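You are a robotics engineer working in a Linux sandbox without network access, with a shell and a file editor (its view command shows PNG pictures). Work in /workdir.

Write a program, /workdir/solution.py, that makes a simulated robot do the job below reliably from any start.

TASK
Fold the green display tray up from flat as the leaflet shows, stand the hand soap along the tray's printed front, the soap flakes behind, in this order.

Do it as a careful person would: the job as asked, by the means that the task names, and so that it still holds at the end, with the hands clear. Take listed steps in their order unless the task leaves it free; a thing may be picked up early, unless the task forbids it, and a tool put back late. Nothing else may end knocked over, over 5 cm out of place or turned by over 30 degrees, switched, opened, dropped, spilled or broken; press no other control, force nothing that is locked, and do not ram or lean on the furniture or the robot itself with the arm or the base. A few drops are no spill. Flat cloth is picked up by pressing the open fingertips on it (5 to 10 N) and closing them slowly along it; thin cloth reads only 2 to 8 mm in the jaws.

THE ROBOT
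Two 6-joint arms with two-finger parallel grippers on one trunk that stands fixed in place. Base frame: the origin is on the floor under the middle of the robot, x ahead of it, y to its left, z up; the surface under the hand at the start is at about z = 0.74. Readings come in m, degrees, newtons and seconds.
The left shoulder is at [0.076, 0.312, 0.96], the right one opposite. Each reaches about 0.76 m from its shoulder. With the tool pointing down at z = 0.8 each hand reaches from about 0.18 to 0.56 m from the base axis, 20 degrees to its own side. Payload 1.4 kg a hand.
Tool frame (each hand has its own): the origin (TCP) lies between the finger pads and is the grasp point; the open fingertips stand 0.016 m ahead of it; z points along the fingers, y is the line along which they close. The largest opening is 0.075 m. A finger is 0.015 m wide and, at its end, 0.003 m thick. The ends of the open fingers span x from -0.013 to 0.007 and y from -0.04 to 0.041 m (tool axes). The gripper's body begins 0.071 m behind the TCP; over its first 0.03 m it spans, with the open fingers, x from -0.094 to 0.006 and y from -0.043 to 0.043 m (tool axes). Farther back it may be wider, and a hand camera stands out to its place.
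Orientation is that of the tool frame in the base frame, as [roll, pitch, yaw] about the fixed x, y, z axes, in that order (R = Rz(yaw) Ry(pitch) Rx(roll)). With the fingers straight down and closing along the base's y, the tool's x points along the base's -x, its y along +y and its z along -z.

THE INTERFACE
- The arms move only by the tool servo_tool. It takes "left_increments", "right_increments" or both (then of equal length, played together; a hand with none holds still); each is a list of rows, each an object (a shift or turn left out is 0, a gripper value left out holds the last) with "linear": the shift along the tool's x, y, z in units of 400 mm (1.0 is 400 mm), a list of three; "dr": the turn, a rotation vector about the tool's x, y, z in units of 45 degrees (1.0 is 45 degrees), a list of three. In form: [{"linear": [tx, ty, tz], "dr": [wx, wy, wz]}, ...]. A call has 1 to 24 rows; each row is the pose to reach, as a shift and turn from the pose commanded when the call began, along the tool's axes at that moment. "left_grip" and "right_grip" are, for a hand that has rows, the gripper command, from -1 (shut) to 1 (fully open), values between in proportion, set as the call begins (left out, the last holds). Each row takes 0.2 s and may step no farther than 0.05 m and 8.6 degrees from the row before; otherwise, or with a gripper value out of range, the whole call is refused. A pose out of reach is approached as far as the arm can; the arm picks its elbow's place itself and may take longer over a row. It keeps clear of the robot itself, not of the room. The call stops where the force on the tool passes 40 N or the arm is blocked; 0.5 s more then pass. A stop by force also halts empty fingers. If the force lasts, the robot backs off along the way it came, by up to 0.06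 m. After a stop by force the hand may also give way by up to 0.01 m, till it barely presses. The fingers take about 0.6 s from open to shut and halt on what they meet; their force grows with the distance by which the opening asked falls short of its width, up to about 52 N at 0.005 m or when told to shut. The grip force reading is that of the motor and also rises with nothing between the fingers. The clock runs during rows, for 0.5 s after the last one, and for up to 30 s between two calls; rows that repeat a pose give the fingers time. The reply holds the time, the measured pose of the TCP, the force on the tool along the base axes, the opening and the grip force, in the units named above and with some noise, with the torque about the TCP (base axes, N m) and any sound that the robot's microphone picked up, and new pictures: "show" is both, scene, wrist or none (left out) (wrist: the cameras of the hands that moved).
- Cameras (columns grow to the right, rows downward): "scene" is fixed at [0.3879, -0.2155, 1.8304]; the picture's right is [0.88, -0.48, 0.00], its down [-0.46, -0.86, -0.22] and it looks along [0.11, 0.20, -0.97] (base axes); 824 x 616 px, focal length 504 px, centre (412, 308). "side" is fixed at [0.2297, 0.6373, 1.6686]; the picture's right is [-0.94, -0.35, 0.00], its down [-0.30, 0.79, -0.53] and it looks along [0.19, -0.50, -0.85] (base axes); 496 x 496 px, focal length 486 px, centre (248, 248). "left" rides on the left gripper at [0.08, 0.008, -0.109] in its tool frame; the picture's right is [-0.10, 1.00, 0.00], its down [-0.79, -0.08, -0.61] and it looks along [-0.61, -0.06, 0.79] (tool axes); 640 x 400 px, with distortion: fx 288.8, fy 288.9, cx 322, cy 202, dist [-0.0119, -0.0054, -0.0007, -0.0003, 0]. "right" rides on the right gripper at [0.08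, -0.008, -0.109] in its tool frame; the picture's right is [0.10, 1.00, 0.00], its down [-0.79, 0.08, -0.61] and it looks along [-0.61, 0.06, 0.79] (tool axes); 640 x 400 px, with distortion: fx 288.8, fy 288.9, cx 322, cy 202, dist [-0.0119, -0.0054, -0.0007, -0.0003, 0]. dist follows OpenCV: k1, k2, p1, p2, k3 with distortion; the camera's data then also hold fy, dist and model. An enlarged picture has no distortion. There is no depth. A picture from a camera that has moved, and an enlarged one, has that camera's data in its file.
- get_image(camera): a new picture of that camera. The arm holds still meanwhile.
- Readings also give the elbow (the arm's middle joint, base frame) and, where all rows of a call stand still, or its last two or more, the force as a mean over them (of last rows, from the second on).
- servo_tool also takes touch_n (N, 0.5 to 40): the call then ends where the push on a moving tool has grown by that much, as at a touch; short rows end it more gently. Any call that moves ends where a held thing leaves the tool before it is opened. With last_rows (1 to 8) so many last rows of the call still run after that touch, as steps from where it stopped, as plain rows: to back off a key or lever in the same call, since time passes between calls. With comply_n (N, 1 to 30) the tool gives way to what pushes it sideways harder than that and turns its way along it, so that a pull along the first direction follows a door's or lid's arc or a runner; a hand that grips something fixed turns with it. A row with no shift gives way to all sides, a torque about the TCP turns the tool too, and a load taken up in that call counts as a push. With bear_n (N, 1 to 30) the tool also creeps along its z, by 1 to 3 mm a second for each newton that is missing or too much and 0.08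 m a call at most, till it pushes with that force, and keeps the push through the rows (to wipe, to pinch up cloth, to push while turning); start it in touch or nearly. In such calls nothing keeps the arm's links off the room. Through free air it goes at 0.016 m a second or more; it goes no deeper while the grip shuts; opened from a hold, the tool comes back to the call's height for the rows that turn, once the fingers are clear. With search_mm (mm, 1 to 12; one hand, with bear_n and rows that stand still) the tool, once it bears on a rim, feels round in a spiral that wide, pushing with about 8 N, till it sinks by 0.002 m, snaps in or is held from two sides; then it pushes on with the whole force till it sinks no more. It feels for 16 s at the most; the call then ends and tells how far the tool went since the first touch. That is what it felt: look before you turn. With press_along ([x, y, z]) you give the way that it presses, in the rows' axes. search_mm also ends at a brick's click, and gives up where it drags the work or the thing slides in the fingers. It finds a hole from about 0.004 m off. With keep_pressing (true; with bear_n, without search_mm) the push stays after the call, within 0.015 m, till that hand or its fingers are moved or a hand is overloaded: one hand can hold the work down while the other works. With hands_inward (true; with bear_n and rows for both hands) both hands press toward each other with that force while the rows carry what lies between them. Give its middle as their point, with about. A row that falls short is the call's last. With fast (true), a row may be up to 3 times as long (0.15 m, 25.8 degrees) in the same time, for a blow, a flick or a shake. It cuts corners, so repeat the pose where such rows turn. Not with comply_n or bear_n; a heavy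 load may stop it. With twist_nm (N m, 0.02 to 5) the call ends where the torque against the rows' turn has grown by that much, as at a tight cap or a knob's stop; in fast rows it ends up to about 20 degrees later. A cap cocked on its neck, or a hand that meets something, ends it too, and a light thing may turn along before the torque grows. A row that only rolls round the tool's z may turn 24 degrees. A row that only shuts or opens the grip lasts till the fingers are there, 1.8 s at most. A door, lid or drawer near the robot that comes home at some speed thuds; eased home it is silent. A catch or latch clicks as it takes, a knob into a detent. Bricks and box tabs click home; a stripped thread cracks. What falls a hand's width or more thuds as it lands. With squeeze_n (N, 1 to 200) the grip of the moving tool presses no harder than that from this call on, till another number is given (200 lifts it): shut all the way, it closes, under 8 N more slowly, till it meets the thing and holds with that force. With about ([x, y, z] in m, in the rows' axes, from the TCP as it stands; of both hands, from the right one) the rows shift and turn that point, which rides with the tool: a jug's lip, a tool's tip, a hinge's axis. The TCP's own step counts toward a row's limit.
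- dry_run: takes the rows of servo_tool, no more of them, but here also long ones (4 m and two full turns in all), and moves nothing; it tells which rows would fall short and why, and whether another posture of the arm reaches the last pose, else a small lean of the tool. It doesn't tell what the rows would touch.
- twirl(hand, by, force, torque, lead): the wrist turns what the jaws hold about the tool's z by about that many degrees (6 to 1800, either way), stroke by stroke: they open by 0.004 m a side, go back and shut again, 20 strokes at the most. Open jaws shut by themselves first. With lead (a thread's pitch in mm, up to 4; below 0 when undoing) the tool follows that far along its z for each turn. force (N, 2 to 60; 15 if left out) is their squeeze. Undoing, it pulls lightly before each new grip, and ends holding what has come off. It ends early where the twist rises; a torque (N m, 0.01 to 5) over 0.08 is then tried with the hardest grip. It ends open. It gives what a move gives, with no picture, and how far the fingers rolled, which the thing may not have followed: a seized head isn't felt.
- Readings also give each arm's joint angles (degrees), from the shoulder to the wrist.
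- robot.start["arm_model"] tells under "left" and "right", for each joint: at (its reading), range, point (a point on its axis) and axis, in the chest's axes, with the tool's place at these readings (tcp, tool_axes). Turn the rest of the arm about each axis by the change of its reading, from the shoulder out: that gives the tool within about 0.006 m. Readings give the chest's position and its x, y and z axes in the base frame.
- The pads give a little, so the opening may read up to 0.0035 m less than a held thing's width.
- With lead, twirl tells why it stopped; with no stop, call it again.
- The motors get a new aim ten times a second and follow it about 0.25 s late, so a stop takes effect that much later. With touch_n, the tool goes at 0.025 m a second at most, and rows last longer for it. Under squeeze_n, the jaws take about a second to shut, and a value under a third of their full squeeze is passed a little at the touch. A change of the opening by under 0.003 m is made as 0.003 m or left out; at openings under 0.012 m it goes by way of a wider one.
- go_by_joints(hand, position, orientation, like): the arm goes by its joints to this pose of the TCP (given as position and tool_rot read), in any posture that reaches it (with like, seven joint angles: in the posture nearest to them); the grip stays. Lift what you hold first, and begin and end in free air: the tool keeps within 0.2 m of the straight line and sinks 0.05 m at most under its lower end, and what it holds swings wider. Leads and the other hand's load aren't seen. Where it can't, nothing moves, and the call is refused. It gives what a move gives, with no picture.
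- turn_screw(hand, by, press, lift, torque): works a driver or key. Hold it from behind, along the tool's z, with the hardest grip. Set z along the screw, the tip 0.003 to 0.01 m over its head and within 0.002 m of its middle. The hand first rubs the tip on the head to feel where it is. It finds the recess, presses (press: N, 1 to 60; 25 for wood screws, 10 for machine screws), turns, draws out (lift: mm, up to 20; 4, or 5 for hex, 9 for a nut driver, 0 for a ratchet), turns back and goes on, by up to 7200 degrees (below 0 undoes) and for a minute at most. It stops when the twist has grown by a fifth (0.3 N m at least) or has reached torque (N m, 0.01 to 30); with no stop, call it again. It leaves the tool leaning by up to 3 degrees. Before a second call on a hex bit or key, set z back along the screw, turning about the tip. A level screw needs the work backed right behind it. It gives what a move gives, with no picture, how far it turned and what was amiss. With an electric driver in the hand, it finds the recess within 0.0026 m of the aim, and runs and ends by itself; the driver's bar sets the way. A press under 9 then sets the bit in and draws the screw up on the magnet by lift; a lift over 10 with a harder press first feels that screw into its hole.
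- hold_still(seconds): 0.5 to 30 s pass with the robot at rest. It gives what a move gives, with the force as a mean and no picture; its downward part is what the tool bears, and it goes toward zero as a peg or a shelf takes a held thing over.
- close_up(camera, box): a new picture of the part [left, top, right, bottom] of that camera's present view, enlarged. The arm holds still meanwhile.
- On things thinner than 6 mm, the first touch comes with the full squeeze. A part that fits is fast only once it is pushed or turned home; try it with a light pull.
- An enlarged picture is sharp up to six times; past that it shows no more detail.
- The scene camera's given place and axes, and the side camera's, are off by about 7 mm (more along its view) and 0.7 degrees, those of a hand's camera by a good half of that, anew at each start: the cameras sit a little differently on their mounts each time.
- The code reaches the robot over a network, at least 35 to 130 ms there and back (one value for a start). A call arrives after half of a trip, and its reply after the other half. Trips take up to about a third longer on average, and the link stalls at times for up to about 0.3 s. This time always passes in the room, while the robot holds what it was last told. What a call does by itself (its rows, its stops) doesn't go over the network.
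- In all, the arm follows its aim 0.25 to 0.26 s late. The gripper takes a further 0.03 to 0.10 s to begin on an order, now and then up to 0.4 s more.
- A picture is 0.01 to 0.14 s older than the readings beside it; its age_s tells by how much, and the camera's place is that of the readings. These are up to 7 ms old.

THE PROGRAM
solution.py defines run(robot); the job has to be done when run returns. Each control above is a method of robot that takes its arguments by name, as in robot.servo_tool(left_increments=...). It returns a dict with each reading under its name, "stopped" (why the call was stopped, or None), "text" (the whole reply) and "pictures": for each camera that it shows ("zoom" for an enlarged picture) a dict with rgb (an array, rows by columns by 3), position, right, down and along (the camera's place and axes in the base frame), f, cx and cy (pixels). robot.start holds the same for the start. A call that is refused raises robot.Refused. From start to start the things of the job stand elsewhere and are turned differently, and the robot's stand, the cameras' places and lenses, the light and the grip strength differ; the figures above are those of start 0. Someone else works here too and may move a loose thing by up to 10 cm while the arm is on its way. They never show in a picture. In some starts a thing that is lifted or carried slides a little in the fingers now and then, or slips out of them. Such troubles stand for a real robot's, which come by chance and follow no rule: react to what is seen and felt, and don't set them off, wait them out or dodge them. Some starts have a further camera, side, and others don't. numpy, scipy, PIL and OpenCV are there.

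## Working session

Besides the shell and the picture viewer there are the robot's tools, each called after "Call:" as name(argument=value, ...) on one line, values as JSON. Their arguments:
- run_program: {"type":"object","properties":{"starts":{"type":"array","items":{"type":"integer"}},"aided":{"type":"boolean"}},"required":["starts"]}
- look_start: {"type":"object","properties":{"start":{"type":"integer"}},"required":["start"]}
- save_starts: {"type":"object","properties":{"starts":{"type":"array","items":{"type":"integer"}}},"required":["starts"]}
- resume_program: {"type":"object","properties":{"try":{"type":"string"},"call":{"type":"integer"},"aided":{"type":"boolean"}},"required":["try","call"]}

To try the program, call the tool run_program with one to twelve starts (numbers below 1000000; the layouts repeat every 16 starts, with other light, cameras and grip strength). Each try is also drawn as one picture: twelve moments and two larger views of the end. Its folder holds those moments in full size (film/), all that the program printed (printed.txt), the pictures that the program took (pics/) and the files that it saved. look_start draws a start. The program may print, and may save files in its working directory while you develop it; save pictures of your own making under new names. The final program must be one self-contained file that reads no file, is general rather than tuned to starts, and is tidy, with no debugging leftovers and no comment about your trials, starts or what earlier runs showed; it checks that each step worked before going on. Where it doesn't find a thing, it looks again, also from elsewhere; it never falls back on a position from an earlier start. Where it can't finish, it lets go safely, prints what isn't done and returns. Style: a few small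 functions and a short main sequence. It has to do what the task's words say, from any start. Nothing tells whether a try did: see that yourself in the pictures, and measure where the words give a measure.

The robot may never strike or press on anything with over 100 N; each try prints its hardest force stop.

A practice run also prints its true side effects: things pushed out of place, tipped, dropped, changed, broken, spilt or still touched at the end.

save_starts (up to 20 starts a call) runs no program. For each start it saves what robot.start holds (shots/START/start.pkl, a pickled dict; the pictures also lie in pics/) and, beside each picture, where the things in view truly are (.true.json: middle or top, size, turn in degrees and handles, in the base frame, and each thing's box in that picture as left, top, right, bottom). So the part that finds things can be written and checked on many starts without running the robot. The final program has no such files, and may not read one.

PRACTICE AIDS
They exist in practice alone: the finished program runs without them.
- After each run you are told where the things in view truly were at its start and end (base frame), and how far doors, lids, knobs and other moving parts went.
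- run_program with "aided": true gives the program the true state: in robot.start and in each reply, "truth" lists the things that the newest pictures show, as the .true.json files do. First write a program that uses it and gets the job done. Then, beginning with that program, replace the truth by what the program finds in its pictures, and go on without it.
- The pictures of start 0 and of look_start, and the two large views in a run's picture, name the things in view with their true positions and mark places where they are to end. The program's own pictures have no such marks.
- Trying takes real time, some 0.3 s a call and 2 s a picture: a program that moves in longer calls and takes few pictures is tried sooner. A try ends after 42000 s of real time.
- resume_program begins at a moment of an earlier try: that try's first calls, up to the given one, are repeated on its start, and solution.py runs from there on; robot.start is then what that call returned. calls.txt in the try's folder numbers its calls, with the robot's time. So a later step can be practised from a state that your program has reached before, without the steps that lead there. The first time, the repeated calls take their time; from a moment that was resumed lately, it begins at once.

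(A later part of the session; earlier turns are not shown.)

```bash
cd /workdir && cat src/d_arm.py src/e_tray.py
```

```text
# ---------------------------------------------------------------- the arms

DOWN = np.diag([-1.0, 1.0, -1.0])
OPEN, TIP = 0.075, 0.016
CLEAR = 0.19    # height of the tool over the table at which it passes over the boxes
JOINTS = [0, 1, 3, 4, 5, 6]
NEUTRAL, ASIDE = np.array([(0.0, 20, 82, 78, 90, 0), (-75, 20, 82, 78, 90, 0)])
STIFFNESS = np.radians([70, 70, 70, 10, 10, 10])    # N m for each degree that a joint trails its command
SLACK = np.array([0.3, 1.15, 0.75, 0.7, 0.8, 0.8])  # degrees by which friction holds a joint back


def hand_parts(width):
    """Convex parts of the hand, as points in the tool frame: the two fingers, the body, the camera and the wrist."""
    finger = np.array([(6, 0, 16), (6, 4, 16), (-9, 0, 16), (-9, 4, 16), (-22, 0, 0), (-22, 7, 0), (6, 27, -52),
                       (6, 0, -72), (6, 27, -72), (-60, 0, -45), (-94, 0, -58), (-94, 24, -72)]) / 1000
    blocks = [cuboid((-94, 12), (-45, 45), (-62, -105)), cuboid((55, 105), (-28, 28), (-95, -135)),
              cuboid((-85, 5), (-42, 42), (-105, -225))]
    return [(finger + width / 2 * Y) * (1, s, 1) for s in SIGNS] + [block / 1000 for block in blocks]


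class Arm:
    """One arm. Poses are true ones: `offset` holds what the joints' readings are off by, as last seen."""

    contact = TIP * Z   # where on the tool it pushes

    def __init__(self, robot, side):
        name = 'left' if side > 0 else 'right'
        self.robot, self.name, self.side = robot, name, side
        model = robot.start['arm_model'][name]
        chest = pose(np.array(robot.start['chest axes']).T, robot.start['chest position'])
        self.zero, self.limits = np.array(model['at'])[JOINTS], np.array(model['range'])[JOINTS]
        self.limits[2, 0] = 20  # the elbow is never straighter
        self.points = apply(chest, np.array(model['point'])[JOINTS])
        self.axes = np.array([unit(a) for a in np.array(model['axis'])[JOINTS] @ chest[:3, :3].T])
        U, _, Vt = np.linalg.svd(np.array(model['tool_axes']).T)
        self.tool = chest @ pose(U @ Vt, model['tcp'])
        self.offset, self.usual_offset, self.slack = np.zeros(6), np.zeros(6), np.array([SLACK, SLACK])
        self.read(robot.start)
        self.mount = inv(self.chain(self.reading)[0]) @ camera_pose(robot.start['pictures'][name])
        self.mount_error, self.tints = np.zeros(6), []
        self.load, self.clicks, self.slips = 0, 0, 0
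        self.forget_command()

    # kinematics

    def chain(self, q):
        """The tool's pose and the joints' points and axes at these joint angles."""
        T, points, axes = np.eye(4), [], []
        for point, axis, turn in zip(self.points, self.axes, q - self.zero):
            points.append(T[:3, :3] @ point + T[:3, 3])
            axes.append(T[:3, :3] @ axis)
            R = rot(axis, turn)
            T = T @ pose(R, point - R @ point)
        return T @ self.tool, np.array(points), np.array(axes)

    def solve(self, T, q, rounds=40, margin=1.0, lever=0.2):
        """Joint angles near q for a tool pose, and the distance by which they miss it (turns count by `lever`)."""
        low, high = self.limits[:, 0] + margin, self.limits[:, 1] - margin
        for _ in range(rounds):
            at, points, axes = self.chain(q)
            error = np.r_[T[:3, 3] - at[:3, 3], lever * cv2.Rodrigues(T[:3, :3] @ at[:3, :3].T)[0].ravel()]
            J = np.r_[np.cross(axes, at[:3, 3] - points).T, lever * axes.T]
            for _ in range(2):
                step = np.degrees(J.T @ np.linalg.solve(J @ J.T + 1e-4 * np.eye(6), error))
                J = J * ~((q <= low) & (step < 0) | (q >= high) & (step > 0))
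            if np.abs(step).max() < 0.005:
                break
            q = np.clip(q + step * min(1, 25 / np.abs(step).max()), low, high)
        return q, np.linalg.norm(error)

    def posture(self, T, **options):
        return self.solve(T, NEUTRAL, 80, margin=(3, 3, 13, 3, 3, 3), **options)

    def parts(self, q=None, width=None):
        """Convex parts of the hand, the wrist's motor, the forearm and the upper arm, where they are or would be."""
        T, points, axes = self.chain(self.q if q is None else q)
        motor = apply(pose(np.c_[axes[4], axes[3], np.cross(axes[4], axes[3])], points[4]),
                      cuboid((0, 0.055 * self.side), (-0.031, 0.031), (-0.031, 0.031)))
        bracket = points[2] + 0.06 * unit(np.cross(points[3] - points[2], axes[2]))
        links = [(np.array(ends)[:, None] + cuboid(*[(-0.035, 0.035)] * 3)).reshape(-1, 3)
                 for ends in ((points[2], bracket, points[3]), points[1:3])]
        return [apply(T, part) for part in hand_parts(width or self.width)] + [motor] + links

    @property
    def q(self):
        return self.reading + self.offset

    @property
    def T(self):
        return self.chain(self.q)[0]

    @property
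    def target(self):
        return self.chain(self.aim + self.offset)[0]

    @property
    def wrist(self):
        return self.chain(self.q)[1][4]

    @property
    def lag(self):
        return apply(self.T, TIP * Z) - apply(self.target, TIP * Z)

    # commands

    def read(self, reply):
        turn = Rotation.from_euler('xyz', reply[self.name + '_tool_rot'], degrees=True).as_matrix()
        angles = np.array(reply[self.name + '_joint angles'])[JOINTS]
        self.reading = self.solve(pose(turn, reply[self.name + '_position']), angles, margin=-3)[0]
        self.width = reply[self.name + '_grip_width']
        self.force = np.array(reply[self.name + '_contact_force'])
        self.reply = reply

    def forget_command(self):
        self.aim, self.commanded = self.reading, self.chain(self.reading)[0]
        self.heading, self.push = np.zeros(6), np.zeros(3)

    def get_in_step(self):
        """In free air, give the arm a known commanded pose, which the rows are relative to."""
        T = self.chain(self.reading)[0]
        self.read(self.robot.go_by_joints(
            hand=self.name, position=T[:3, 3].tolist(), like=np.insert(self.reading, 2, 0).tolist(),
            orientation=Rotation.from_matrix(T[:3, :3]).as_euler('xyz', degrees=True).tolist()))
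        self.forget_command()
        self.commanded = T

    def push_again(self, reply):
        """A stop of either arm slackens both: go on pushing as before."""
        T, push = self.target, self.push
        self.read(reply)
        self.forget_command()
        if push.any():
            self.glide((T, push))

    def command(self, q, push):
        """The pose to command so that the soft arm comes to joint angles q and pushes with this force."""
        aim = q - self.offset
        self.heading = np.clip(self.heading + (aim - self.aim) / 0.1, -1, 1)
        self.aim, self.push = aim, push
        T, points, axes = self.chain(aim)
        torque = np.cross(axes, apply(T, self.contact) - points) @ (push + self.load * Z)
        lead = aim + np.where(self.heading > 0, *self.slack) * self.heading + torque / STIFFNESS
        return self.chain(np.clip(lead, self.limits[:, 0] + 0.3, self.limits[:, 1] - 0.3))[0]

    def play(self, steps, hold=1, grip=None, **options):
        """Run through (joint angles, push) steps, and stay at the last for `hold` rows."""
        rows = [self.commanded]
        for T in [self.command(q, push) for q, push in steps]:
            n = int(np.ceil((apart(rows[-1], T) / (0.048, 8.3)).max() + 1e-9))
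            rows += [blend(rows[-1], T, (k + 1) / n) for k in range(n)]
        rows = rows[1:] + rows[-1:] * hold
        if grip is not None:
            options[self.name + '_grip'] = float(np.clip(2 * grip / OPEN - 1, -1, 1))
        for k in range(0, len(rows), 24):
            shifts = [inv(self.commanded) @ T for T in rows[k:k + 24]]
            options[self.name + '_increments'] = [
                {'linear': (D[:3, 3] / 0.4).tolist(), 'dr': (np.degrees(rotvec(D[:3, :3])) / 45).tolist()}
                for D in shifts]
            self.read(self.robot.servo_tool(**options))
            self.clicks += str(self.reply.get('heard')).count('click')
            if self.reply['stopped']:
                return self.stopped(steps, hold, options)
            if 'out of reach' in self.reply['text']:
                note('SHORT', self.name, [l[50:200] for l in self.reply['text'].split('\n') if 'out of reach' in l])
                self.get_in_step()
                raise Trouble(f'the {self.name} arm fell short of a pose')
            self.commanded = rows[k:k + 24][-1]

    def stopped(self, steps, hold, options):
        """Go on where a stop only tells that the card has moved in the jaws."""
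        why = self.reply['stopped']
        note('STOP', why[:110])
        self.forget_command()
        self.other.push_again(self.reply)
        if self.load or 'left the tool' not in why:
            raise Trouble(why)
        done = np.argmin([np.abs(q - self.q).sum() for q, _ in steps])
        self.play(steps[done:], hold, **options)

    def glide(self, *stops, push=None, pace=(0.02, 6), **options):
        """Move the tool in straight lines through poses, or (pose, push) pairs; with none, stay in place."""
        q, T0, push0, steps = self.aim + self.offset, self.target, self.push, []
        for stop in stops or [self.target]:
            T, push1 = stop if isinstance(stop, tuple) else (stop, push0 if push is None else push)
            push1 = np.zeros(3) + push1
            n = int(np.ceil(max((apart(T0, T) / pace).max(), np.linalg.norm(push1 - push0) / 4, 0.1) - 1e-6))
            for k in range(1, n + 1):
                q, miss = self.solve(blend(T0, T, k / n), q)
                if miss > 0.004:
                    raise Trouble(f'the {self.name} arm cannot reach that far')
                steps.append((q, push0 + (push1 - push0) * k / n))
            T0, push0 = T, push1
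        self.play(steps, **options)

    def swing(self, *postures, **options):
        """Move by the joints."""
        start, steps = self.aim + self.offset, []
        for q in postures:
            n = 1 + int(np.abs(q - start).max() / 7)
            steps += [(start + (q - start) * k / n, np.zeros(3)) for k in range(1, n + 1)]
            start = q
        self.play(steps, **options)

    def lifted(self, q, height):
        """Postures that take the tool straight up to a height, tilting it where it cannot keep its direction."""
        T = self.chain(q)[0]
        postures = [q]
        for z in np.linspace(T[2, 3], max(T[2, 3], TABLE + height), 5)[1:]:
            postures.append(self.solve(raised(T, z - T[2, 3]), postures[-1], lever=0.03, margin=3)[0])
        return postures

    def travel(self, q, height=CLEAR, **options):
        """Go up, over everything on the table and down to a posture."""
        up, down = self.lifted(self.aim + self.offset, height), self.lifted(q, height)[::-1]
        over = [self.lifted(up[-1] + (down[0] - up[-1]) * s, height)[-1] for s in (0.25, 0.5, 0.75)]
        self.swing(*up[1:], *over, *down, **options)

    def go(self, T, height=CLEAR, **options):
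        self.travel(self.posture(T, lever=0.05)[0], height, **options)

    def settle(self, T=None, within=0.001):
        """Take out what the tool, in free air, stands off its target by."""
        if T is not None:
            self.glide(T)
        for _ in range(3):
            lag = self.aim - self.reading
            self.slack += 0.6 * np.clip(lag, -0.6, 0.6) * [1 * (self.heading > 0.9), -1 * (self.heading < -0.9)]
            self.slack = np.clip(self.slack, 0.3 * SLACK, 1.8 * SLACK)
            if np.linalg.norm(self.lag) < within:
                break
            self.heading = np.where(np.abs(lag) > 0.2 * SLACK, np.sign(lag), self.heading)
            self.glide(hold=0)

    # its camera

    @property
    def eye(self):
        return nudged(self.mount, self.mount_error)

    def picture(self):
        picture, reading = Picture(self.robot.get_image(camera=self.name)['pictures'][self.name], self.tints), self.reading
        picture.stand, picture.width = lambda: self.chain(reading + self.offset)[0] @ self.eye, self.width
        return picture


# ---------------------------------------------------------------- the things

class Tray:
    """Where the tray was seen (x, y, yaw), its hinge angles, and the angles that the last work should have left."""

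    kind = 'tray'

    def __init__(self, place):
        self.place, self.angles = np.array(place, float), np.zeros(len(FLAPS))
        self.hoped, self.front, self.clicks, self.pressed = {}, None, {}, set()

    @property
    def T(self):
        return on_table(*self.place)

    def __getitem__(self, flap):
        return self.angles[FLAPS.index(flap)]

    def faces(self):
        return np.array([apply(P, corners) for P, corners in zip(self.T @ panel_poses(self.angles), CORNERS)])

    def corners(self):
        return self.faces().reshape(-1, 3)

    def outline(self, picture):
        """The rim points of the green faces that show against something else, and their pixel normals."""
        poses = inv(picture.T) @ self.T @ panel_poses(self.angles)
        facing = -np.sign((poses[:, :3, 2] * poses[:, :3, 3]).sum(1)) * CARD / 2
        flat = np.c_[RIM[:, :2], facing[RIM_PANEL], np.ones(len(RIM))]

        def seen(shift):
            return np.einsum('nij,nj->ni', poses[RIM_PANEL, :3], flat + np.c_[shift, np.zeros((len(RIM), 2))])

        def green(pixels):
            rays, hit = picture.rays(pixels), np.zeros(len(pixels), bool)
            for k, (P, corners) in enumerate(zip(poses, CORNERS)):
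                eye, local = inv(P)[:3, 3], rays @ P[:3, :3]
                depth = (facing[k] - eye[2]) / (local[:, 2] + 1e-12)
                at = eye[:2] + depth[:, None] * local[:, :2]
                holes = [inside(slot, at) for slot in SLOTS] if k == 0 else [False]
                hit |= inside(corners[:, :2], at) & (depth > 0) & ~np.any(holes, 0)
            return hit

        out = 1e-4 * RIM[:, 2:]
        pixels = picture.project(seen(0 * out))
        normals = (picture.project(seen(out[:, ::-1] * (1, -1))) - pixels)[:, ::-1] * (1, -1)
        normals /= np.linalg.norm(normals, axis=1, keepdims=True) + 1e-12
        normals *= np.sign(((picture.project(seen(out)) - pixels) * normals).sum(1))[:, None]
        keep = ((seen(0 * out)[:, 2] > 0.03) & ~green(pixels + normals) & ~green(pixels + 3 * normals)
                & green(pixels - 3 * normals))
        return lambda: np.einsum('nij,nj->ni', (self.T @ panel_poses(self.angles))[RIM_PANEL[keep], :3],
                                 flat[keep]), normals[keep]


SIZES = {'soap': np.array([0.062, 0.052, 0.080]), 'flakes': np.array([0.094, 0.056, 0.125])}
COUNTS = {'soap': 3, 'flakes': 2}


class Box:
    """A box's size as it stands or lies, and the pose of its middle, which rides with its holder (a hand or the tray)."""

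    def __init__(self, kind, T):
        self.kind, self.size = kind, SIZES[kind]
        self.holder, self.base, self.shift = None, T, np.zeros(6)

    @property
    def fallen(self):
        return self.size[2] < self.size[0]

    @property
    def local(self):
        return nudged(self.base, self.shift)

    @property
    def T(self):
        return self.holder.T @ self.local if self.holder else self.local

    def give_to(self, holder, T=None):
        T = self.T if T is None else T
        self.holder, self.base, self.shift = holder, inv(holder.T) @ T if holder else T, np.zeros(6)

    def corners(self):
        return apply(self.T, cuboid(*[(-0.5, 0.5)] * 3) * self.size)

    def faces(self):
        return self.corners()[[(0, 1, 3, 2), (4, 5, 7, 6), (0, 1, 5, 4), (2, 3, 7, 6), (0, 2, 6, 4), (1, 3, 7, 5)],]

    def outline(self, picture):
        hull = cv2.convexHull(picture.pixels(self.corners()).astype(np.float32), returnPoints=False).ravel()
        return chain_outline(picture, self.corners, np.c_[hull, np.roll(hull, -1)], 14)


def resting(size, x, y, yaw):
    return raised(on_table(x, y, yaw), size[2] / 2)


class Fingers:
    """The outline of a hand's fingers, which shows where its camera truly sits."""

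    kind = 'fingers'
    PROFILE = np.array([(5, 22.8, -46), (5, 15.5, -28.7), (5, 8.3, -11.4), (5, 5.9, 2.1), (5, 3.5, 15.7),
                        (5, 0.6, 15.7), (-7.5, 0.9, 16), (-21.1, 0.9, 0), (-33.8, 0.9, -20)]) / 1000

    def __init__(self, arm):
        self.arm = arm

    def outline(self, picture):
        corners = np.vstack([(self.PROFILE + picture.width / 2 * Y) * (1, s, 1) for s in SIGNS])
        n = len(self.PROFILE)
        path = [(k + 1, k) for k in range(n - 1)] + [(n + k, n + k + 1) for k in range(n - 1)]

        def placed():
            return apply(picture.T @ inv(self.arm.eye), corners)

        finger = np.median(sample(picture.light, picture.pixels(placed()[[1, n + 1]] * 0.6 + placed()[[8, n + 8]] * 0.4)))
        picture.levels[self.kind], picture.masks[self.kind] = -picture.light, picture.light < 1.4 * finger + 0.08
        return chain_outline(picture, placed, path, 6)
```

```bash
cd /workdir && cat src/f_look.py
```

```text
# ---------------------------------------------------------------- looking

CELL = 0.005
GRID = np.stack(np.broadcast_arrays(np.arange(0.1, 0.85, CELL)[:, None], np.arange(-0.7, 0.7, CELL), TABLE), -1)
WOBBLE = np.repeat([0.15, 0.7], 3)   # degrees by which the joints' offsets change from posture to posture


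class World:
    """The two arms, by their sides, and all that has been seen of the things on the table."""

    def __init__(self, robot):
        self.robot, self.arms = robot, {side: Arm(robot, side) for side in SIGNS}
        for side, arm in self.arms.items():
            arm.other = self.arms[-side]
        self.tray, self.boxes = Tray((0.42, 0, 0)), []
        self.scene_nudge, self.scene_tints = np.zeros(6), []
        self.room, self.edge, self.looks = None, None, 0

    def things_but(self, box):
        return [self.tray] + [other for other in self.boxes if other is not box]

    def arms_in_turn(self):
        """The arms in the order in which they can leave the work: first the one that reaches across."""
        return sorted(self.arms.values(), key=lambda arm: arm.side * arm.T[1, 3])


def cells(points):
    """Rows and columns of the grid under these points."""
    index = np.round((points - GRID[0, 0])[..., :2] / CELL).astype(int)
    return tuple(np.clip(index, 0, np.array(GRID.shape[:2]) - 1).T)


def smooth(image, radius):
    disc = cv2.getStructuringElement(cv2.MORPH_ELLIPSE, (2 * round(radius / CELL) + 1,) * 2).astype(np.float32)
    return cv2.filter2D(image.astype(np.float32), -1, disc / disc.sum())


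def depth_in(mask):
    """How far each cell lies inside a region of the grid."""
    return cv2.distanceTransform(np.pad(mask.astype(np.uint8), 1), cv2.DIST_L2, 5)[1:-1, 1:-1] * CELL


def aim_camera(arm, point, facing, tilt, distance):
    """Put the hand's camera at a distance from a point, toward an azimuth on the arm's side and tilted from above."""
    toward = rot(Z, facing * arm.side) @ X
    R = rot(np.cross(Z, toward), tilt - 18) @ np.c_[toward, np.cross(toward, Z), -Z]
    eye = point + distance * (sind(tilt) * toward + cosd(tilt) * Z)
    T = pose(R, eye - R @ arm.eye[:3, 3])
    T[:3, 3] = np.clip(T[:3, 3], (0.25, -0.6, TABLE + CLEAR), (0.52, 0.6, 2))
    arm.go(T, grip=OPEN, squeeze_n=200)


def snap(arm):
    return arm.picture().without(arm.parts()[:3] + arm.other.parts())


def scene_picture(world):
    picture = Picture(world.robot.get_image(camera='scene')['pictures']['scene'], world.scene_tints)
    picture.nudge = world.scene_nudge
    return picture.without(world.arms[1].parts() + world.arms[-1].parts())


def standing_parts(world):
    return [face for face in world.tray.faces() if face[:, 2].max() > TABLE + 0.02]


def edge_on_parts(tray, picture):
    """The standing panels that show a near camera little but their cut edges."""
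    parts = []
    for P, face in zip(tray.T @ panel_poses(tray.angles), tray.faces()):
        if face[:, 2].max() > TABLE + 0.02 and abs(apply(inv(P), picture.T[:3, 3])[2]) < 0.03:
            parts.append(np.r_[face + 0.005 * P[:3, 2], face - 0.005 * P[:3, 2]])
    return parts


def sighting(world, picture, thing):
    """A thing and a picture in which whatever may cover its outline counts as hidden."""
    def nearer(part):
        return np.linalg.norm(part.mean(0) - eye) < np.linalg.norm(middle - eye)

    def between(face):
        normal = np.cross(face[1] - face[0], face[2] - face[0])
        return (normal @ (eye - face[0])) * (normal @ (middle - face[0])) < 0

    eye, middle = picture.T[:3, 3], thing.T[:3, 3]
    parts = [box.corners() for box in world.boxes if box is not thing
             and (thing.kind in ('tray', box.kind) or nearer(box.corners()))]
    if thing.kind != 'tray':
        parts += [face for face in standing_parts(world) if nearer(face) or between(face)]
    return picture.without(parts), thing


def sightings_of(world, pictures, *things):
    """All pairs of pictures and things, but for the pale boxes in pictures that are too bright."""
    return [sighting(world, picture, thing) for picture in pictures for thing in things
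            if thing.kind == 'tray' or not picture.dazzled]


def overview(world):
    """Pictures of the whole table, from the fixed camera and from the hands, each time from other places."""
    world.looks += 1
    for arm in world.arms_in_turn():
        arm.offset[:] = arm.usual_offset
        arm.travel(ASIDE, 0.21, grip=OPEN, squeeze_n=200)
    pictures = [scene_picture(world)]
    for arm in world.arms.values():
        for x, y, facing, tilt in ((0.38, 0.55, 105, 12), (0.45, 0.42, 170, 25), (0.45, 0.25, 110, 25)):
            aim_camera(arm, np.array([x, y * arm.side, TABLE]), facing + 15 * (world.looks % 3 - 1), tilt, 0.43)
            pictures.append(snap(arm))
    return pictures


# the tray

def search_tray(world, pictures):
    """Look for the tray all over the middle of the table."""
    tray, guesses = world.tray, []
    for y, turn in itertools.product((0, 0.15, -0.15), (0, 60, -60)):
        guess = copy.deepcopy(tray)
        guess.place[:] = 0.42, y, tray.place[2] + turn
        guesses.append((search(guess, pictures, Unknowns((guess.place, (0.05, 0.05, 25)))), guess.place))
    place = max(guesses, key=lambda guess: guess[0])[1]
    tray.place[:] = *place[:2], tray.place[2] + wrap(place[2] - tray.place[2], 180)


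def calibrate(world, scene):
    """Find from several views of the blank and of the fingers what the cameras' and joints' readings are off by."""
    tray, views = world.tray, []
    for arm in world.arms.values():
        own = []
        for y, *view in ((0.05, 60, 35, 0.38), (0.08, 100, 22, 0.33), (0.03, 140, 40, 0.4), (0, 100, 45, 0.42)):
            aim_camera(arm, tray.T[:3, 3] + y * arm.side * Y, *view)
            own.append(arm.picture())
        arm.mount_error[:], arm.offset[:] = 0, 0
        fit([(picture, Fingers(arm)) for picture in own], Unknowns((arm.mount_error, np.repeat([0.004, 0.4], 3))),
            (30, 20, 10, 5, 3))
        own = [picture.without(apply(picture.T @ inv(arm.eye), part) for part in hand_parts(OPEN)[:3]) for picture in own]
        unknowns = Unknowns((arm.offset, (1, 0.5, 0.6, 2, 2, 2)))
        search(tray, own, unknowns)
        fit(sightings_of(world, own, tray), unknowns, (20, 10, 5))
        views += own
    unknowns = Unknowns((tray.place, (0.02, 0.02, 2)), (scene.nudge, np.repeat([0.007, 0.7], 3)),
                        *[(arm.offset, (1, 0.5, 0.5, 2, 2, 2)) for arm in world.arms.values()],
                        *[(picture.nudge, np.repeat([0.001, 0.2], 3)) for picture in views])
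    share = fit(sightings_of(world, views + [scene], tray), unknowns, (8, 4, 3))
    note('calibrated', round(share, 2), *[arm.offset.round(1) for arm in world.arms.values()])
    if share < 0.75:
        unknowns.set(0 * unknowns.x)
        raise Trouble('the views of the blank do not agree')
    for arm in world.arms.values():
        arm.usual_offset = arm.offset.copy()
    return views


def track_tray(world, pictures):
    """Find how the last work has left the tray; tells whether it is seen well."""
    tray, guesses = world.tray, []
    change = np.array([tray.hoped.get(flap, angle) for flap, angle in zip(FLAPS, tray.angles)]) - tray.angles
    doubt = np.array([6 + abs(turn) / 5 if flap in tray.hoped else 0 for flap, turn in zip(FLAPS, change)])
    pictures = [sighting(world, picture, tray)[0] for picture in pictures]
    for picture, kind in itertools.product(pictures, COUNTS):
        if is_missing(world, kind):     # it may cover the tray
            picture.blocked += cv2.dilate(cv2.erode(np.uint8(picture.masks[kind]), np.ones((5, 5))), np.ones((7, 7)))
    for share in (1, 0.5, 0) if tray.hoped else (1,):
        guess = copy.deepcopy(tray)
        guess.angles += change * share
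        if guesses:
            guess.place[:] = max(guesses, key=lambda guess: guess[0])[1].place
        search(guess, pictures, Unknowns((guess.place, (0.02, 0.02, 6)), (guess.angles, doubt)))
        unknowns = Unknowns((guess.place, (0.005, 0.005, 2)), (guess.angles, 2 + doubt / 2),
                            *[(picture.nudge, np.repeat([0.001, 0.2], 3)) for picture in pictures])
        score = fit([(picture, guess) for picture in pictures], unknowns, (8, 5, 3)) + 0.02 * share
        guesses.append((score - 0.3 * (guess.angles.max() > 170), guess))
        for picture in pictures:
            picture.nudge[:] = 0
    score, guess = max(guesses, key=lambda guess: guess[0])
    note('  tracked', np.round([g[0] for g in guesses], 2)) if score < 0.9 else 0
    if score > 0.7:
        tray.place, tray.angles, tray.hoped = guess.place, guess.angles, {}
        for end, crease in itertools.product(SIGNS, ('top', 'inner')):
            if tray.clicks.get(end) and tray['outer', end] > 80:    # green on green shows too little of these
                tray.angles[FLAPS.index((crease, end))] = 90
    return score > 0.7


def printed_share(tray, side, picture):
    """How much of a wall's outer face is not green, or NaN where the picture does not show that face."""
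    wall = tray.T @ panel_poses(tray.angles)[1 + FLAPS.index(('wall', side))]
    if -unit(apply(inv(wall), picture.T[:3, 3]) - side * HALF_WIDTH * X)[2] < 0.2:
        return np.nan
    points = cuboid(side * (HALF_WIDTH + np.arange(0.009, 0.044, 0.001)), np.arange(-0.09, 0.09, 0.001), [-CARD / 2])
    green = picture.shows('tray', apply(wall, points))
    return 1 - np.nanmean(green) if np.isfinite(green).mean() > 0.7 else np.nan


def find_front(world):
    """Look at both long walls from outside: the printed one is the front."""
    world.looks += 1
    printed = {side: [] for side in SIGNS}
    for arm, side in itertools.product(world.arms.values(), SIGNS):
        outward = wrap(world.tray.place[2] + 90 - 90 * side) * arm.side
        if 0 < outward < 180:
            aim_camera(arm, world.tray.T[:3, 3], np.clip(outward, 75, 140) + 8 * (world.looks % 3 - 1), 50, 0.36)
            printed[side].append(printed_share(world.tray, side, peek(world, [arm], world.tray)))
    shares = {side: np.nanmax(printed[side] + [0]) for side in SIGNS}
    front = max(shares, key=shares.get)
    note('  print', {k: np.round(v, 3) for k, v in printed.items()})
    if shares[front] > 0.02 + 2 * shares[-front]:
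        world.tray.front = front


# the boxes and the table

def seen_share(kind, points, pictures):
    shown = np.array([picture.shows(kind, at) for picture in pictures for at in points])
    return np.nansum(shown, 0), np.isfinite(shown).sum(0)


def is_missing(world, kind):
    return sum(box.kind == kind for box in world.boxes) < COUNTS[kind]


def showing(world, box, pictures, heights):
    """How often a box's colour shows at points in it (at shares of its height from its middle), and how often they are seen."""
    points = apply(box.T, cuboid(*[np.linspace(-0.3, 0.3, 4)] * 2, heights) * box.size)
    pictures = [picture for picture, _ in sightings_of(world, pictures, box)]
    for picture in pictures:    # the robot's black parts
        picture.blocked += (picture.light < 0.42) & ~picture.masks['tray'] & ~picture.masks[box.kind]
    return np.sum(seen_share(box.kind, [points], pictures), -1)


def find_placed(world, pictures):
    """Add the missing boxes whose tops show where they belong in the tray, the taller ones first."""
    for kind in reversed(COUNTS):
        for k in range(COUNTS[kind]):
            box = Box(kind, berth(world.tray, kind, k))
            shown, seen = showing(world, box, pictures, (0.35, 0.5))
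            note('  placed?', kind, k, round(shown), seen) if not in_berth(world, kind, k) else 0
            if is_missing(world, kind) and not in_berth(world, kind, k) and shown > 0.65 * seen + 2:
                box.give_to(world.tray)
                world.boxes.append(box)
                fit(sightings_of(world, pictures, box), Unknowns((box.shift, sliding(0.005, 4))), (8, 5, 3))
                note('  placed at', (box.shift[:2] * 1000).round(), box.shift[5].round())


def find_boxes(world, pictures):
    """Add the boxes that are missing: where their colour shows from all sides and their outline fits."""
    pictures = [picture for picture in pictures if not picture.dazzled]
    if len(world.tray.pressed) == 2:
        find_placed(world, pictures)
    for kind in COUNTS:
        known = [box.corners() for box in world.boxes] + standing_parts(world)
        shown, seen = seen_share(kind, [GRID + SIZES[kind][2] * h * Z for h in (0.15, 0.6, 1)],
                                 [picture.without(known) for picture in pictures])
        likely, found = smooth(shown, 0.02) / (smooth(seen, 0.02) + 0.5), []
        while is_missing(world, kind) and likely.max() > 0.6:
            spot = GRID.reshape(-1, 3)[likely.argmax()]
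            likely[np.linalg.norm(GRID - spot, axis=-1) < SIZES[kind][1] - 0.004] = 0
            found.append(Box(kind, resting(SIZES[kind], *spot[:2], 0)))
            world.boxes.append(found[-1])
        for box in found:
            fit_box(world, box, pictures)
        for box in found:
            if fit_box(world, box, pictures) < 0.75 and fit_box(world, box, close_views(world, box) or pictures, True) < 0.7:
                world.boxes.remove(box)


def close_views(world, box):
    arm, pictures = world.arms[1 if box.T[1, 3] > 0 else -1], []
    arm.other.travel(ASIDE)
    for facing in (175, 105):
        aim_camera(arm, box.T[:3, 3], facing, 25, 0.38)
        pictures.append(snap(arm))
    return [picture for picture in pictures if not picture.dazzled]


def fit_box(world, box, pictures, widely=False):
    """Try a box in all turns near where it seems to be, `widely` also lying; tells what share of its outline fits."""
    sightings, (x, y), guesses = sightings_of(world, pictures, box), box.T[:2, 3], []
    for axes, turn in itertools.product(([0, 1, 2], [2, 0, 1], [2, 1, 0])[:3 if widely else 1], range(0, 180, 30)):
        box.size = SIZES[box.kind][axes]
        box.give_to(None, resting(box.size, x, y, turn))
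        if widely:
            search(box, [picture for picture, _ in sightings], Unknowns((box.shift, sliding(0.02, 15))))
        share = fit(sightings, Unknowns((box.shift, sliding(0.008, 15))), (10, 6, 4))
        guesses.append((share - 0.08 * box.fallen, box.size, box.T))
    note('  lying', np.reshape([g[0] for g in guesses], (3, 6)).max(1).round(2)) if widely else 0
    share, box.size, T = max(guesses, key=lambda guess: guess[0])
    note('  box', box.kind, T[:2, 3], '%.2f' % share, widely)
    box.give_to(None, T)
    if box.fallen and sum(lighter_ahead(box, picture) for picture, _ in sightings) < 0:
        box.give_to(None, T @ pose(rot(Z, 180)))
    return share


def lighter_ahead(box, picture):
    """How much lighter a fallen box is at the end that its x points to; a dark band runs along its foot."""
    _, side, top = np.sign(apply(inv(box.T), picture.T[:3, 3])) / 2
    across = np.linspace(-0.3, 0.3, 7)
    points = np.r_[cuboid([0.41], across, [top]), cuboid([0.41], [side], across)] * box.size
    light = np.where(picture.blocked, np.nan, picture.light)
    ahead, behind = (sample(light, picture.pixels(apply(box.T, points * (end, 1, 1))), np.nan) for end in SIGNS)
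    note('  band', np.nansum(ahead - behind).round(2))
    return np.nansum(ahead - behind)


def sliding(distance, degrees):
    return distance, distance, 0, 0, 0, degrees


def still_there(world, box, pictures):
    shown, seen = showing(world, box, pictures, np.linspace(-0.3, 0.3, 4))
    note('  there', box.kind, box.T[:2, 3], round(shown), seen) if shown < 0.8 * seen else 0
    return shown >= 0.6 * seen - 5


def map_table(world, pictures):
    """Find how far each spot is from the table's edges and from the leaflet, and where its near edge runs."""
    pictures = [picture.without(box.corners() for box in world.boxes) for picture in pictures]
    (plain, seen), (green, _) = (seen_share(kind, [GRID], pictures) for kind in ('table', 'tray'))
    for box in world.boxes:
        under = gaps(GRID, box) < 0.01
        plain[under] = seen[under] = 1
    plain = smooth(plain + green, 0.015) > 0.75 * smooth(seen, 0.015)
    outlines = cv2.findContours(plain.astype(np.uint8), cv2.RETR_EXTERNAL, cv2.CHAIN_APPROX_NONE)[0]
    table = cv2.fillPoly(np.zeros(plain.shape, np.uint8), [max(outlines, key=cv2.contourArea)], 1)
    world.room = depth_in(table)
    world.edge = GRID[np.argmax(table[:, np.abs(GRID[0, :, 1]) < 0.4].mean(1) > 0.7), 0, 0]


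# keeping up

def explore(world):
    """Find the blank, the boxes and the table, and learn the robot's own errors."""
    pictures = overview(world)
    search_tray(world, pictures)
    fit([(pictures[0], world.tray)], Unknowns((world.tray.place, (0.01, 0.01, 3))), (10, 6, 3))
    pictures += calibrate(world, pictures[0])
    world.boxes = []
    find_boxes(world, pictures)
    map_table(world, pictures)


def survey(world):
    """With both hands clear, look the tray and the boxes over; what is not where it was is looked for everywhere."""
    for _ in range(3):
        for arm in world.arms_in_turn():
            arm.offset[:] = arm.usual_offset
            aim_camera(arm, world.tray.T[:3, 3] + 0.07 * arm.side * Y, 100, 42, 0.42)
        pictures = [snap(arm) for arm in world.arms.values()]
        if track_tray(world, pictures):
            break
        search_tray(world, overview(world))
        world.tray.hoped = dict(zip(FLAPS, world.tray.angles)) | world.tray.hoped
    else:
        raise Trouble('the tray cannot be made out')
    pictures.append(scene_picture(world))
    world.boxes = [box for box in world.boxes if still_there(world, box, pictures)]
    for _ in range(3):
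        if any(is_missing(world, kind) for kind in COUNTS):
            find_boxes(world, pictures + overview(world))


def peek(world, arms, *things):
    """Check from near by that things are where they were, and take up the small errors that show."""
    pictures, pairs = [], []
    for arm in arms:
        arm.offset[:] = arm.usual_offset
        picture = snap(arm)
        pictures.append(picture.without(edge_on_parts(world.tray, picture)))
        pairs.append((arm.offset, WOBBLE))
    for thing in things:
        if thing is world.tray:
            pairs += [(thing.place, (0.003, 0.003, 1)), (thing.angles, 2)]
        else:
            pairs += [(thing.shift, (0.004, 0.002, 0.004, 2, 6, 2) if thing.holder in arms else sliding(0.008, 8))]
    unknowns, sightings = Unknowns(*pairs), sightings_of(world, pictures, *things)
    if sightings and fit(sightings, unknowns, (32, 16, 8, 5)) < 0.6:
        unknowns.set(0 * unknowns.x)
        world.boxes = [box for box in world.boxes if box not in things or box.holder in arms]
        raise Trouble(f'the {things[0].kind} is not where it was')
    return pictures[0]
```

```bash
cd /workdir && cat src/g_boxes.py src/i_main.py
```

```text
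# ---------------------------------------------------------------- moving boxes

SQUEEZE, GRIP_DEPTH = 18, 0.023
WEIGHTS = {'soap': 1.2, 'flakes': 2.2}
TRUNK = 0.15    # no part of a hand may come nearer to the robot than this x


def astride(hinge, way, x, z, lean=0.0, finger=0.0, pitch=0.0):
    """The tool closing across a hinge (x outward), leaning inward and pitched toward its camera.

    The point between the fingertips that is `finger` outward of their middle comes to lie at x and z.
    """
    R = rot(Y, -lean) @ rot(X, -way * pitch) @ np.c_[way * Y, way * X, -Z]
    return hinge @ pose(R, (x, 0, z) - R @ (0, way * finger, TIP))


def can_reach(arm, poses, things=(), width=OPEN):
    """Whether the arm reaches all these poses clear of the trunk, of the table and of these things."""
    for T in poses:
        q, miss = arm.posture(T)
        if miss > 0.001:
            return False
        fingers, hand = arm.parts(q, width)[:2], arm.parts(q)[2:6]
        if (np.vstack(hand)[:, [0, 2]] < (TRUNK, TABLE + 0.02)).any():
            return False
        if things and (clearance(fingers, things) < 0.003 or clearance(hand, things) < 0.012):
            return False
    return True


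class Grasp:
    """A way to take a box from above. One that leans across the jaws tilts the box as they shut."""

    def __init__(self, box, turn, pitch, lean):
        self.box, self.turn, self.pitch, self.lean = box, turn, pitch, lean
        self.width = box.size[1] if turn % 180 else box.size[0]
        self.cost = abs(pitch) + 6 * abs(lean) + 25 * (self.width > box.size[1])
        self.hold = astride(pose(rot(Z, turn)), 1, 0, box.size[2] / 2 - GRIP_DEPTH, 0, 0, pitch)

    def at(self, back=0.0):
        x, z = self.lean / 8000 - back * sind(self.lean), back * cosd(self.lean) - abs(self.lean) / 10000
        frame = self.box.T @ pose(rot(Z, self.turn))
        return astride(frame, 1, x, self.box.size[2] / 2 - GRIP_DEPTH + z, self.lean, 0, self.pitch)


def grasps(world, box):
    """The arms and grasps that can take a box where it stands, the nearer arm and the most upright grasps first."""
    choices = itertools.product((90, -90, 0, 180), (0, 15, 30, 45, 55, 65, -15, -30), (0, 8, -8))
    choices = sorted((Grasp(box, *choice) for choice in choices), key=lambda grasp: grasp.cost)
    for side in sorted(SIGNS, key=lambda side: -side * box.T[1, 3]):
        arm = world.arms[side]
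        for grasp in choices:
            if grasp.width < OPEN - 0.01 and can_reach(arm, [grasp.at(), grasp.at(0.05)], world.things_but(box)):
                yield arm, grasp


def rise_needed(parts, things, margin=0.02):
    """By how much some parts have to be lifted to be well clear of the table and of these things."""
    rise = TABLE + 0.024 - np.vstack(parts)[:, 2].min()
    while (gap := clearance([part + rise * Z for part in parts], things)) < margin:
        rise += max(margin - gap, 0.005)
    return rise


def hover(world, box, goal):
    """A box's pose above a goal, clear of what stands round it."""
    corners = apply(goal @ inv(box.T), box.corners())
    return raised(goal, rise_needed([corners], world.things_but(box)))


def can_put(world, arm, grasp, goal):
    poses = [T @ grasp.hold for T in (goal, hover(world, grasp.box, goal))]
    return can_reach(arm, poses, world.things_but(grasp.box), grasp.width + 0.014)


def take(world, arm, grasp):
    box = grasp.box
    arm.other.travel(ASIDE)
    arm.go(grasp.at(0.055), grip=OPEN)
    peek(world, [arm], box)
    arm.settle(grasp.at(0.035))
    arm.glide(grasp.at(), pace=(0.008, 6))
    if arm.lag @ arm.T[:3, 2] < -0.012:
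        raise Trouble('the fingers did not get round a box')
    arm.glide(hold=5, grip=0, squeeze_n=SQUEEZE)
    note('  grip', grasp.turn, grasp.pitch, grasp.lean, arm.width)
    if abs(arm.width - grasp.width) > 0.005:
        raise Trouble('a box was not gripped squarely')
    box.give_to(arm, arm.T @ inv(grasp.hold))
    arm.load = WEIGHTS[box.kind]


def lowest_way(world, arm, box, postures):
    """The tool's least safe height at each posture, and the mean height from which the held box could then fall."""
    held, heights, falls = apply(box.local, cuboid(*[(-0.5, 0, 0.5)] * 3) * box.size), [], []
    for q in postures:
        tool, parts = arm.chain(q)[0], arm.parts(q)[:6]
        corners = apply(tool, held)
        rise = rise_needed(parts + [corners], world.things_but(box), 0.03)
        astray = world.room[cells(corners.mean(0))] < 0.03 or np.vstack(parts)[:, 0].min() < TRUNK
        heights.append(tool[2, 3] - TABLE + rise)
        falls.append(corners[:, 2].min() + max(rise, 0) - (0 if astray else TABLE))
    return [max(heights[max(k - 1, 0):k + 2]) for k in range(len(heights))], np.mean(falls)


def carry(world, arm, box, goal):
    """Take the held box to above a goal, rather round the things on the way than over them."""
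    T = hover(world, box, goal) @ inv(box.local)
    start, end, ways = arm.aim + arm.offset, arm.posture(T, lever=0.05)[0], []
    middle, across = (start + end) / 2, rot(Z, np.degrees(np.arctan2(*(T - arm.T)[1::-1, 3]))) @ Y
    for detour in (0, 0.04, -0.04, 0.08, -0.08, 0.13, -0.13):
        bend = arm.solve(pose(p=detour * across) @ arm.chain(middle)[0], middle)[0] - middle
        postures = [np.clip(start + (end - start) * s + bend * (4 * s * (1 - s)) ** 0.7, *arm.limits.T)
                    for s in np.linspace(0, 1, 19)]
        if min(q[2] for q in postures) > min(start[2], end[2], 55) - 1:     # a stretched arm sags
            heights, fall = lowest_way(world, arm, box, postures)
            ways.append((fall + abs(detour) / 20, postures, heights))
    _, postures, heights = min(ways, key=lambda way: way[0])
    arm.swing(*arm.lifted(start, heights[0])[1:], *[arm.lifted(q, h)[-1] for q, h in zip(postures, heights)], end)


def steer(arm, box, goal, **options):
    """Move the held box to a pose."""
    if arm.width < box.size[1] - 0.008:
        raise Trouble('a box slipped from the fingers')
    arm.glide(goal @ inv(box.local), **options)


def release(arm, box, holder):
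    box.give_to(holder)
    arm.load, T = 0, arm.target
    arm.glide(hold=2, grip=min(arm.width + 0.016, OPEN), squeeze_n=200)
    arm.swing(*arm.lifted(arm.aim + arm.offset, T[2, 3] - TABLE + 0.055)[1:])


def set_down(world, arm, box, goal):
    """Stand the held box on the table."""
    carry(world, arm, box, goal)
    with contextlib.suppress(Trouble):
        peek(world, [arm], box)
    steer(arm, box, raised(goal, -0.002), pace=(0.005, 4))
    release(arm, box, None)
    box.give_to(None, goal)


def free_spots(world, arm, box, free=None):
    """Poses on the open table for a box, with its long side toward the arm, the handiest first.

    With `free`, each cell's distance from the work, they lie near the box; without it, near the tray.
    """
    near = box.T[:3, 3]
    if free is None:
        free, near = gaps(GRID, world.tray) - 0.05, (0.45, 0.25 * arm.side, TABLE)
    radius = np.linalg.norm(box.size[:2]) / 2
    outward = GRID[..., :2] - arm.points[0, :2]
    reach = np.linalg.norm(outward, axis=-1)
    space = np.min([gaps(GRID, other) for other in world.things_but(box)], 0)
    spare = np.minimum.reduce([world.room - 0.012, free, space - (0.06 if box.fallen else 0.03)]) - radius
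    cost = (np.linalg.norm(GRID - near, axis=-1) / 3 + 3 * np.maximum(np.abs(reach - 0.37) - 0.08, 0)
            - 2 * np.minimum(spare, 0.02) + 10 * (spare < 0))
    for _ in range(6):
        k = np.unravel_index(cost.argmin(), cost.shape)
        if spare[k] >= 0:
            yield resting(box.size, *GRID[k][:2], np.degrees(np.arctan2(*outward[k][::-1])))
        cost[np.linalg.norm(GRID - GRID[k], axis=-1) < 0.04] += 1


def relocate(world, box, choices, turns, free=None, then=()):
    """Take a box by one of some grasps to a free spot, turned in one of some ways; tells whether there was a way to.

    `then` holds grasps that it has to allow where it comes to rest.
    """
    for arm, grasp in itertools.islice(choices, 12):
        for spot, turn in itertools.product(free_spots(world, arm, box, free), turns):
            if all(can_put(world, arm, each, spot @ turn) for each in (grasp, *then)):
                note('  aside', box.kind, box.T[:2, 3], spot[:2, 3])
                take(world, arm, grasp)
                set_down(world, arm, box, spot @ turn)
                return True
    return False


def move_aside(world, box, free=None):
    """Put a box where it is out of the way and easy to take again, or to stand up."""
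    turns, then = ((180, 140, -140, 105, -105), [Grasp(box, -90, 45, 0)]) if box.fallen else ((0, 180), [])
    return relocate(world, box, grasps(world, box), [pose(rot(Z, turn)) for turn in turns], free, then)


def stand_up(world, box):
    """Take a fallen box aslant from its top end and stand it on its foot, where it is to be found anew."""
    aslant = ((arm, grasp) for arm, grasp in grasps(world, box) if grasp.hold[0, 2] < -0.6)
    turns = [pose(rot(Z, turn) @ rot(Y, -90), (box.size[0] - box.size[2]) / 2 * Z) for turn in (70, -70, 0)]
    if relocate(world, box, aslant, turns):
        world.boxes.remove(box)
    return box not in world.boxes


def turn_box(world, box):
    """Draw one end of a far box that stands broadside round with a finger's pad; tells whether there was a way to."""
    arm, others = world.arms[1 if box.T[1, 3] > 0 else -1], world.things_but(box)
    along, across = apply(inv(box.T), arm.points[0])[:2]
    foot = pose(rot(Z, np.copysign(90, -across)), -box.size[2] / 2 * Z)     # x away from the arm, y along the box

    def at(way, x, y):
        hinge = box.T @ foot @ pose(rot(Z, 90 + 28 * way), (x, way * (y - box.size[0] / 2), 0))
        return astride(hinge, 1, 0, 0.05, 0, -way * OPEN / 2, 55)

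    def turned(way):
        return apply(box.T @ foot @ pose(rot(Z, -45 * way), way * 0.09 * Y) @ inv(box.T @ foot), box.corners())

    def merit(way):
        return np.minimum(world.room[cells(turned(way))], 0.03).mean() - 0.08 * way * along * np.sign(across)

    for way in sorted(SIGNS, key=merit, reverse=True):
        start, end = at(way, -0.015, -0.02), at(way, -0.05, 0.13)
        if clearance([turned(way)], others) > 0.01 and can_reach(arm, [raised(start, 0.09), start, end], others):
            arm.other.travel(ASIDE)
            arm.go(raised(start, 0.09), grip=OPEN)
            peek(world, [arm], box)
            arm.settle(at(way, -0.015, -0.02), 0.002)
            arm.glide(at(way, -0.015, 0.008), at(way, -0.05, 0.13), at(way, -0.07, 0.115), pace=(0.006, 6))
            world.boxes.remove(box)
            return True
    return False


# ---------------------------------------------------------------- filling the tray

# Each berth, in millimetres toward the front and along the tray: where the box passes its neighbours' tops,
# where it passes the walls' tops, and where it is pushed to.
SHELF = {'soap': [((26, -61), (26, -61), (36, -71)), ((26, 4), (26, -2), (36, -8)), ((26, 67), (26, 59), (36, 65))],
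         'flakes': [((-38, 45), (-24, 45), (-28, 55)), ((-35, -53), (-24, -45), (-28, -50))]}


def berth(tray, kind, k, stage=-1):
    """Where a box belongs: the soap along the front, the flakes behind."""
    x, y = np.array(SHELF[kind][k][stage]) / 1000
    return tray.T @ pose(rot(Z, 90), (x * tray.front, y, CARD + SIZES[kind][2] / 2))


def in_berth(world, kind, k):
    """The box that stands in a berth, if there is one."""
    goal = berth(world.tray, kind, k)
    for box in world.boxes:
        askew = box.fallen or abs(wrap(yaw_of(box.T) - yaw_of(goal), 180)) > 10
        if box.kind == kind and apart(box.T, goal)[0] < 0.015 and not askew:
            return box


def stand_in_tray(world, kind, k):
    """Put the nearest free box of a kind into a berth; one that cannot go there in one move is brought nearer."""
    tray, placed = world.tray, [in_berth(world, kind, j) for j in range(COUNTS[kind])]
    if berth(tray, kind, k)[0, 3] < world.edge + 0.015 or np.abs(tray.place - end_place(world))[:2].max() > 0.06:
        return pull_by_wall(world, end_place(world))
    if any(stand_up(world, box) or move_aside(world, box) for box in world.boxes if box.fallen):
        return
    boxes = [box for box in world.boxes if box.kind == kind and box not in placed and not box.fallen]
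    for box in sorted(boxes, key=lambda box: apart(box.T, tray.T)[0]):
        for (arm, grasp), turn in itertools.product(itertools.islice(grasps(world, box), 12), (0, 180)):
            if can_put(world, arm, grasp, berth(tray, kind, k, 1) @ pose(rot(Z, turn))):
                take(world, arm, grasp)
                return lower_in(world, arm, box, lambda stage: berth(tray, kind, k, stage) @ pose(rot(Z, turn)))
        if move_aside(world, box):
            return
    if not any(turn_box(world, box) for box in boxes):
        raise Trouble(f'no more {kind} can be found and taken')


def lower_in(world, arm, box, goal):
    """While the other hand watches, lower the held box well clear of its neighbours and the walls; then push it up to them."""
    def lower(stage, height):
        steer(arm, box, raised(goal(stage), height), pace=(0.006, 4))
        note('  lag', (arm.lag * 1000).round(1))
        if arm.lag[2] > 0.008:
            raise Trouble('a box caught on the way into the tray')
        arm.settle(within=0.002)

    carry(world, arm, box, goal(0))
    aim_camera(arm.other, raised(world.tray.T, 0.06)[:3, 3] - 0.04 * arm.side * Y, 95, 52, 0.45)
    peek(world, [arm, arm.other], world.tray, box)
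    steer(arm, box, hover(world, box, goal(0)))
    lower(0, WALL + 0.009)
    lower(1, WALL + 0.007)
    peek(world, [arm, arm.other], world.tray, box)
    lower(1, WALL + 0.005)
    lower(1, 0.005)
    steer(arm, box, raised(goal(2), 0.003), pace=(0.003, 4))
    steer(arm, box, raised(goal(2), -0.003), pace=(0.003, 4))
    release(arm, box, world.tray)
    box.give_to(world.tray, blend(goal(2), goal(1), 0.2))


# ---------------------------------------------------------------- the job

TRIES = 30


def walls_are_up(world):
    return all(wall_is_up(world.tray, side) for side in SIGNS)


def front_is_known(world):
    return world.tray.front


def ears_are_in(world, end):
    return all(world.tray['ear', side, end] > EAR_IN for side in SIGNS)


def end_is_closed(world, end):
    """Whether an end's outer wall has stayed upright since its tabs were heard, or its inner wall seen, to go down."""
    tray = world.tray
    return (end in tray.clicks and tray['outer', end] > 80
            and (tray.clicks[end] or tray['top', end] + tray['inner', end] > 155))


def end_is_home(world, end):
    return end in world.tray.pressed


JOB = [('raise the long walls', walls_are_up, raise_wall),
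       ('find the printed front', front_is_known, find_front),
       ('fold the left ears in', ears_are_in, fold_ears, 1),
       ('fold the right ears in', ears_are_in, fold_ears, -1),
       ('roll the left end over', end_is_closed, close_end, 1),
       ('press the left end home', end_is_home, press_home, 1),
       ('roll the right end over', end_is_closed, close_end, -1),
       ('press the right end home', end_is_home, press_home, -1)]
JOB += [(f'stand {kind} box {k + 1} in the tray', in_berth, stand_in_tray, kind, k)
        for kind, count in COUNTS.items() for k in range(count)]


def let_go(world, arm):
    """Stand a box that is still held on the table, open the hand and lift it off the work and away from the other."""
    arm.contact = TIP * Z
    for box in [box for box in world.boxes if box.holder is arm]:
        spot = next(free_spots(world, arm, box), None)
        if arm.width > box.size[1] - 0.008 and spot is not None:
            flip = 180 * (abs(wrap(yaw_of(spot) - yaw_of(box.T))) > 90)
            set_down(world, arm, box, spot @ pose(rot(Z, flip)))
        else:
            world.boxes.remove(box)
    arm.load = 0
    arm.swing(arm.q, grip=min(arm.width + 0.02, OPEN), squeeze_n=200, hold=2)
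    back = arm.solve(arm.T @ pose(p=-0.04 * Z), arm.q, lever=0.05)[0]
    outward = -3 * np.eye(6)[0] * (np.linalg.norm(arm.wrist - arm.other.wrist) < 0.2)
    arm.swing(*[q + k * outward for k, q in enumerate(arm.lifted(back, 0.1), 1)])


def attempt(world, step, *arguments):
    """Carry out a step; tells whether it went without trouble. After trouble both hands let go."""
    try:
        step(world, *arguments)
        return True
    except (Trouble, ValueError, world.robot.Refused) as trouble:
        print('Trouble:', trouble)
    arms = [] if step is let_go else world.arms_in_turn()
    for _ in range(3):
        arms = [arm for arm in arms if not attempt(world, let_go, arm)]
    return False


def next_step(world):
    return next((entry for entry in JOB if not entry[1](world, *entry[3:])), None)


def work(world):
    """Look the work over and do the first thing that is not done, until all is or one thing will not go."""
    tries = dict.fromkeys(JOB, 0)
    while any(attempt(world, survey) for _ in range(2)) and (entry := next_step(world)) and tries[entry] < TRIES:
        tries[entry] += 1
        note('==', entry[0])
        attempt(world, *entry[2:])


def run(robot):
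    world = World(robot)
    for arm in world.arms.values():
        arm.get_in_step()
    if any(attempt(world, explore) for _ in range(4)):
        work(world)
    undone = JOB[JOB.index(next_step(world)):] if next_step(world) else []
    print('Not done: ' + '; '.join(entry[0] for entry in undone) if undone else 'The tray is folded and filled.')
```

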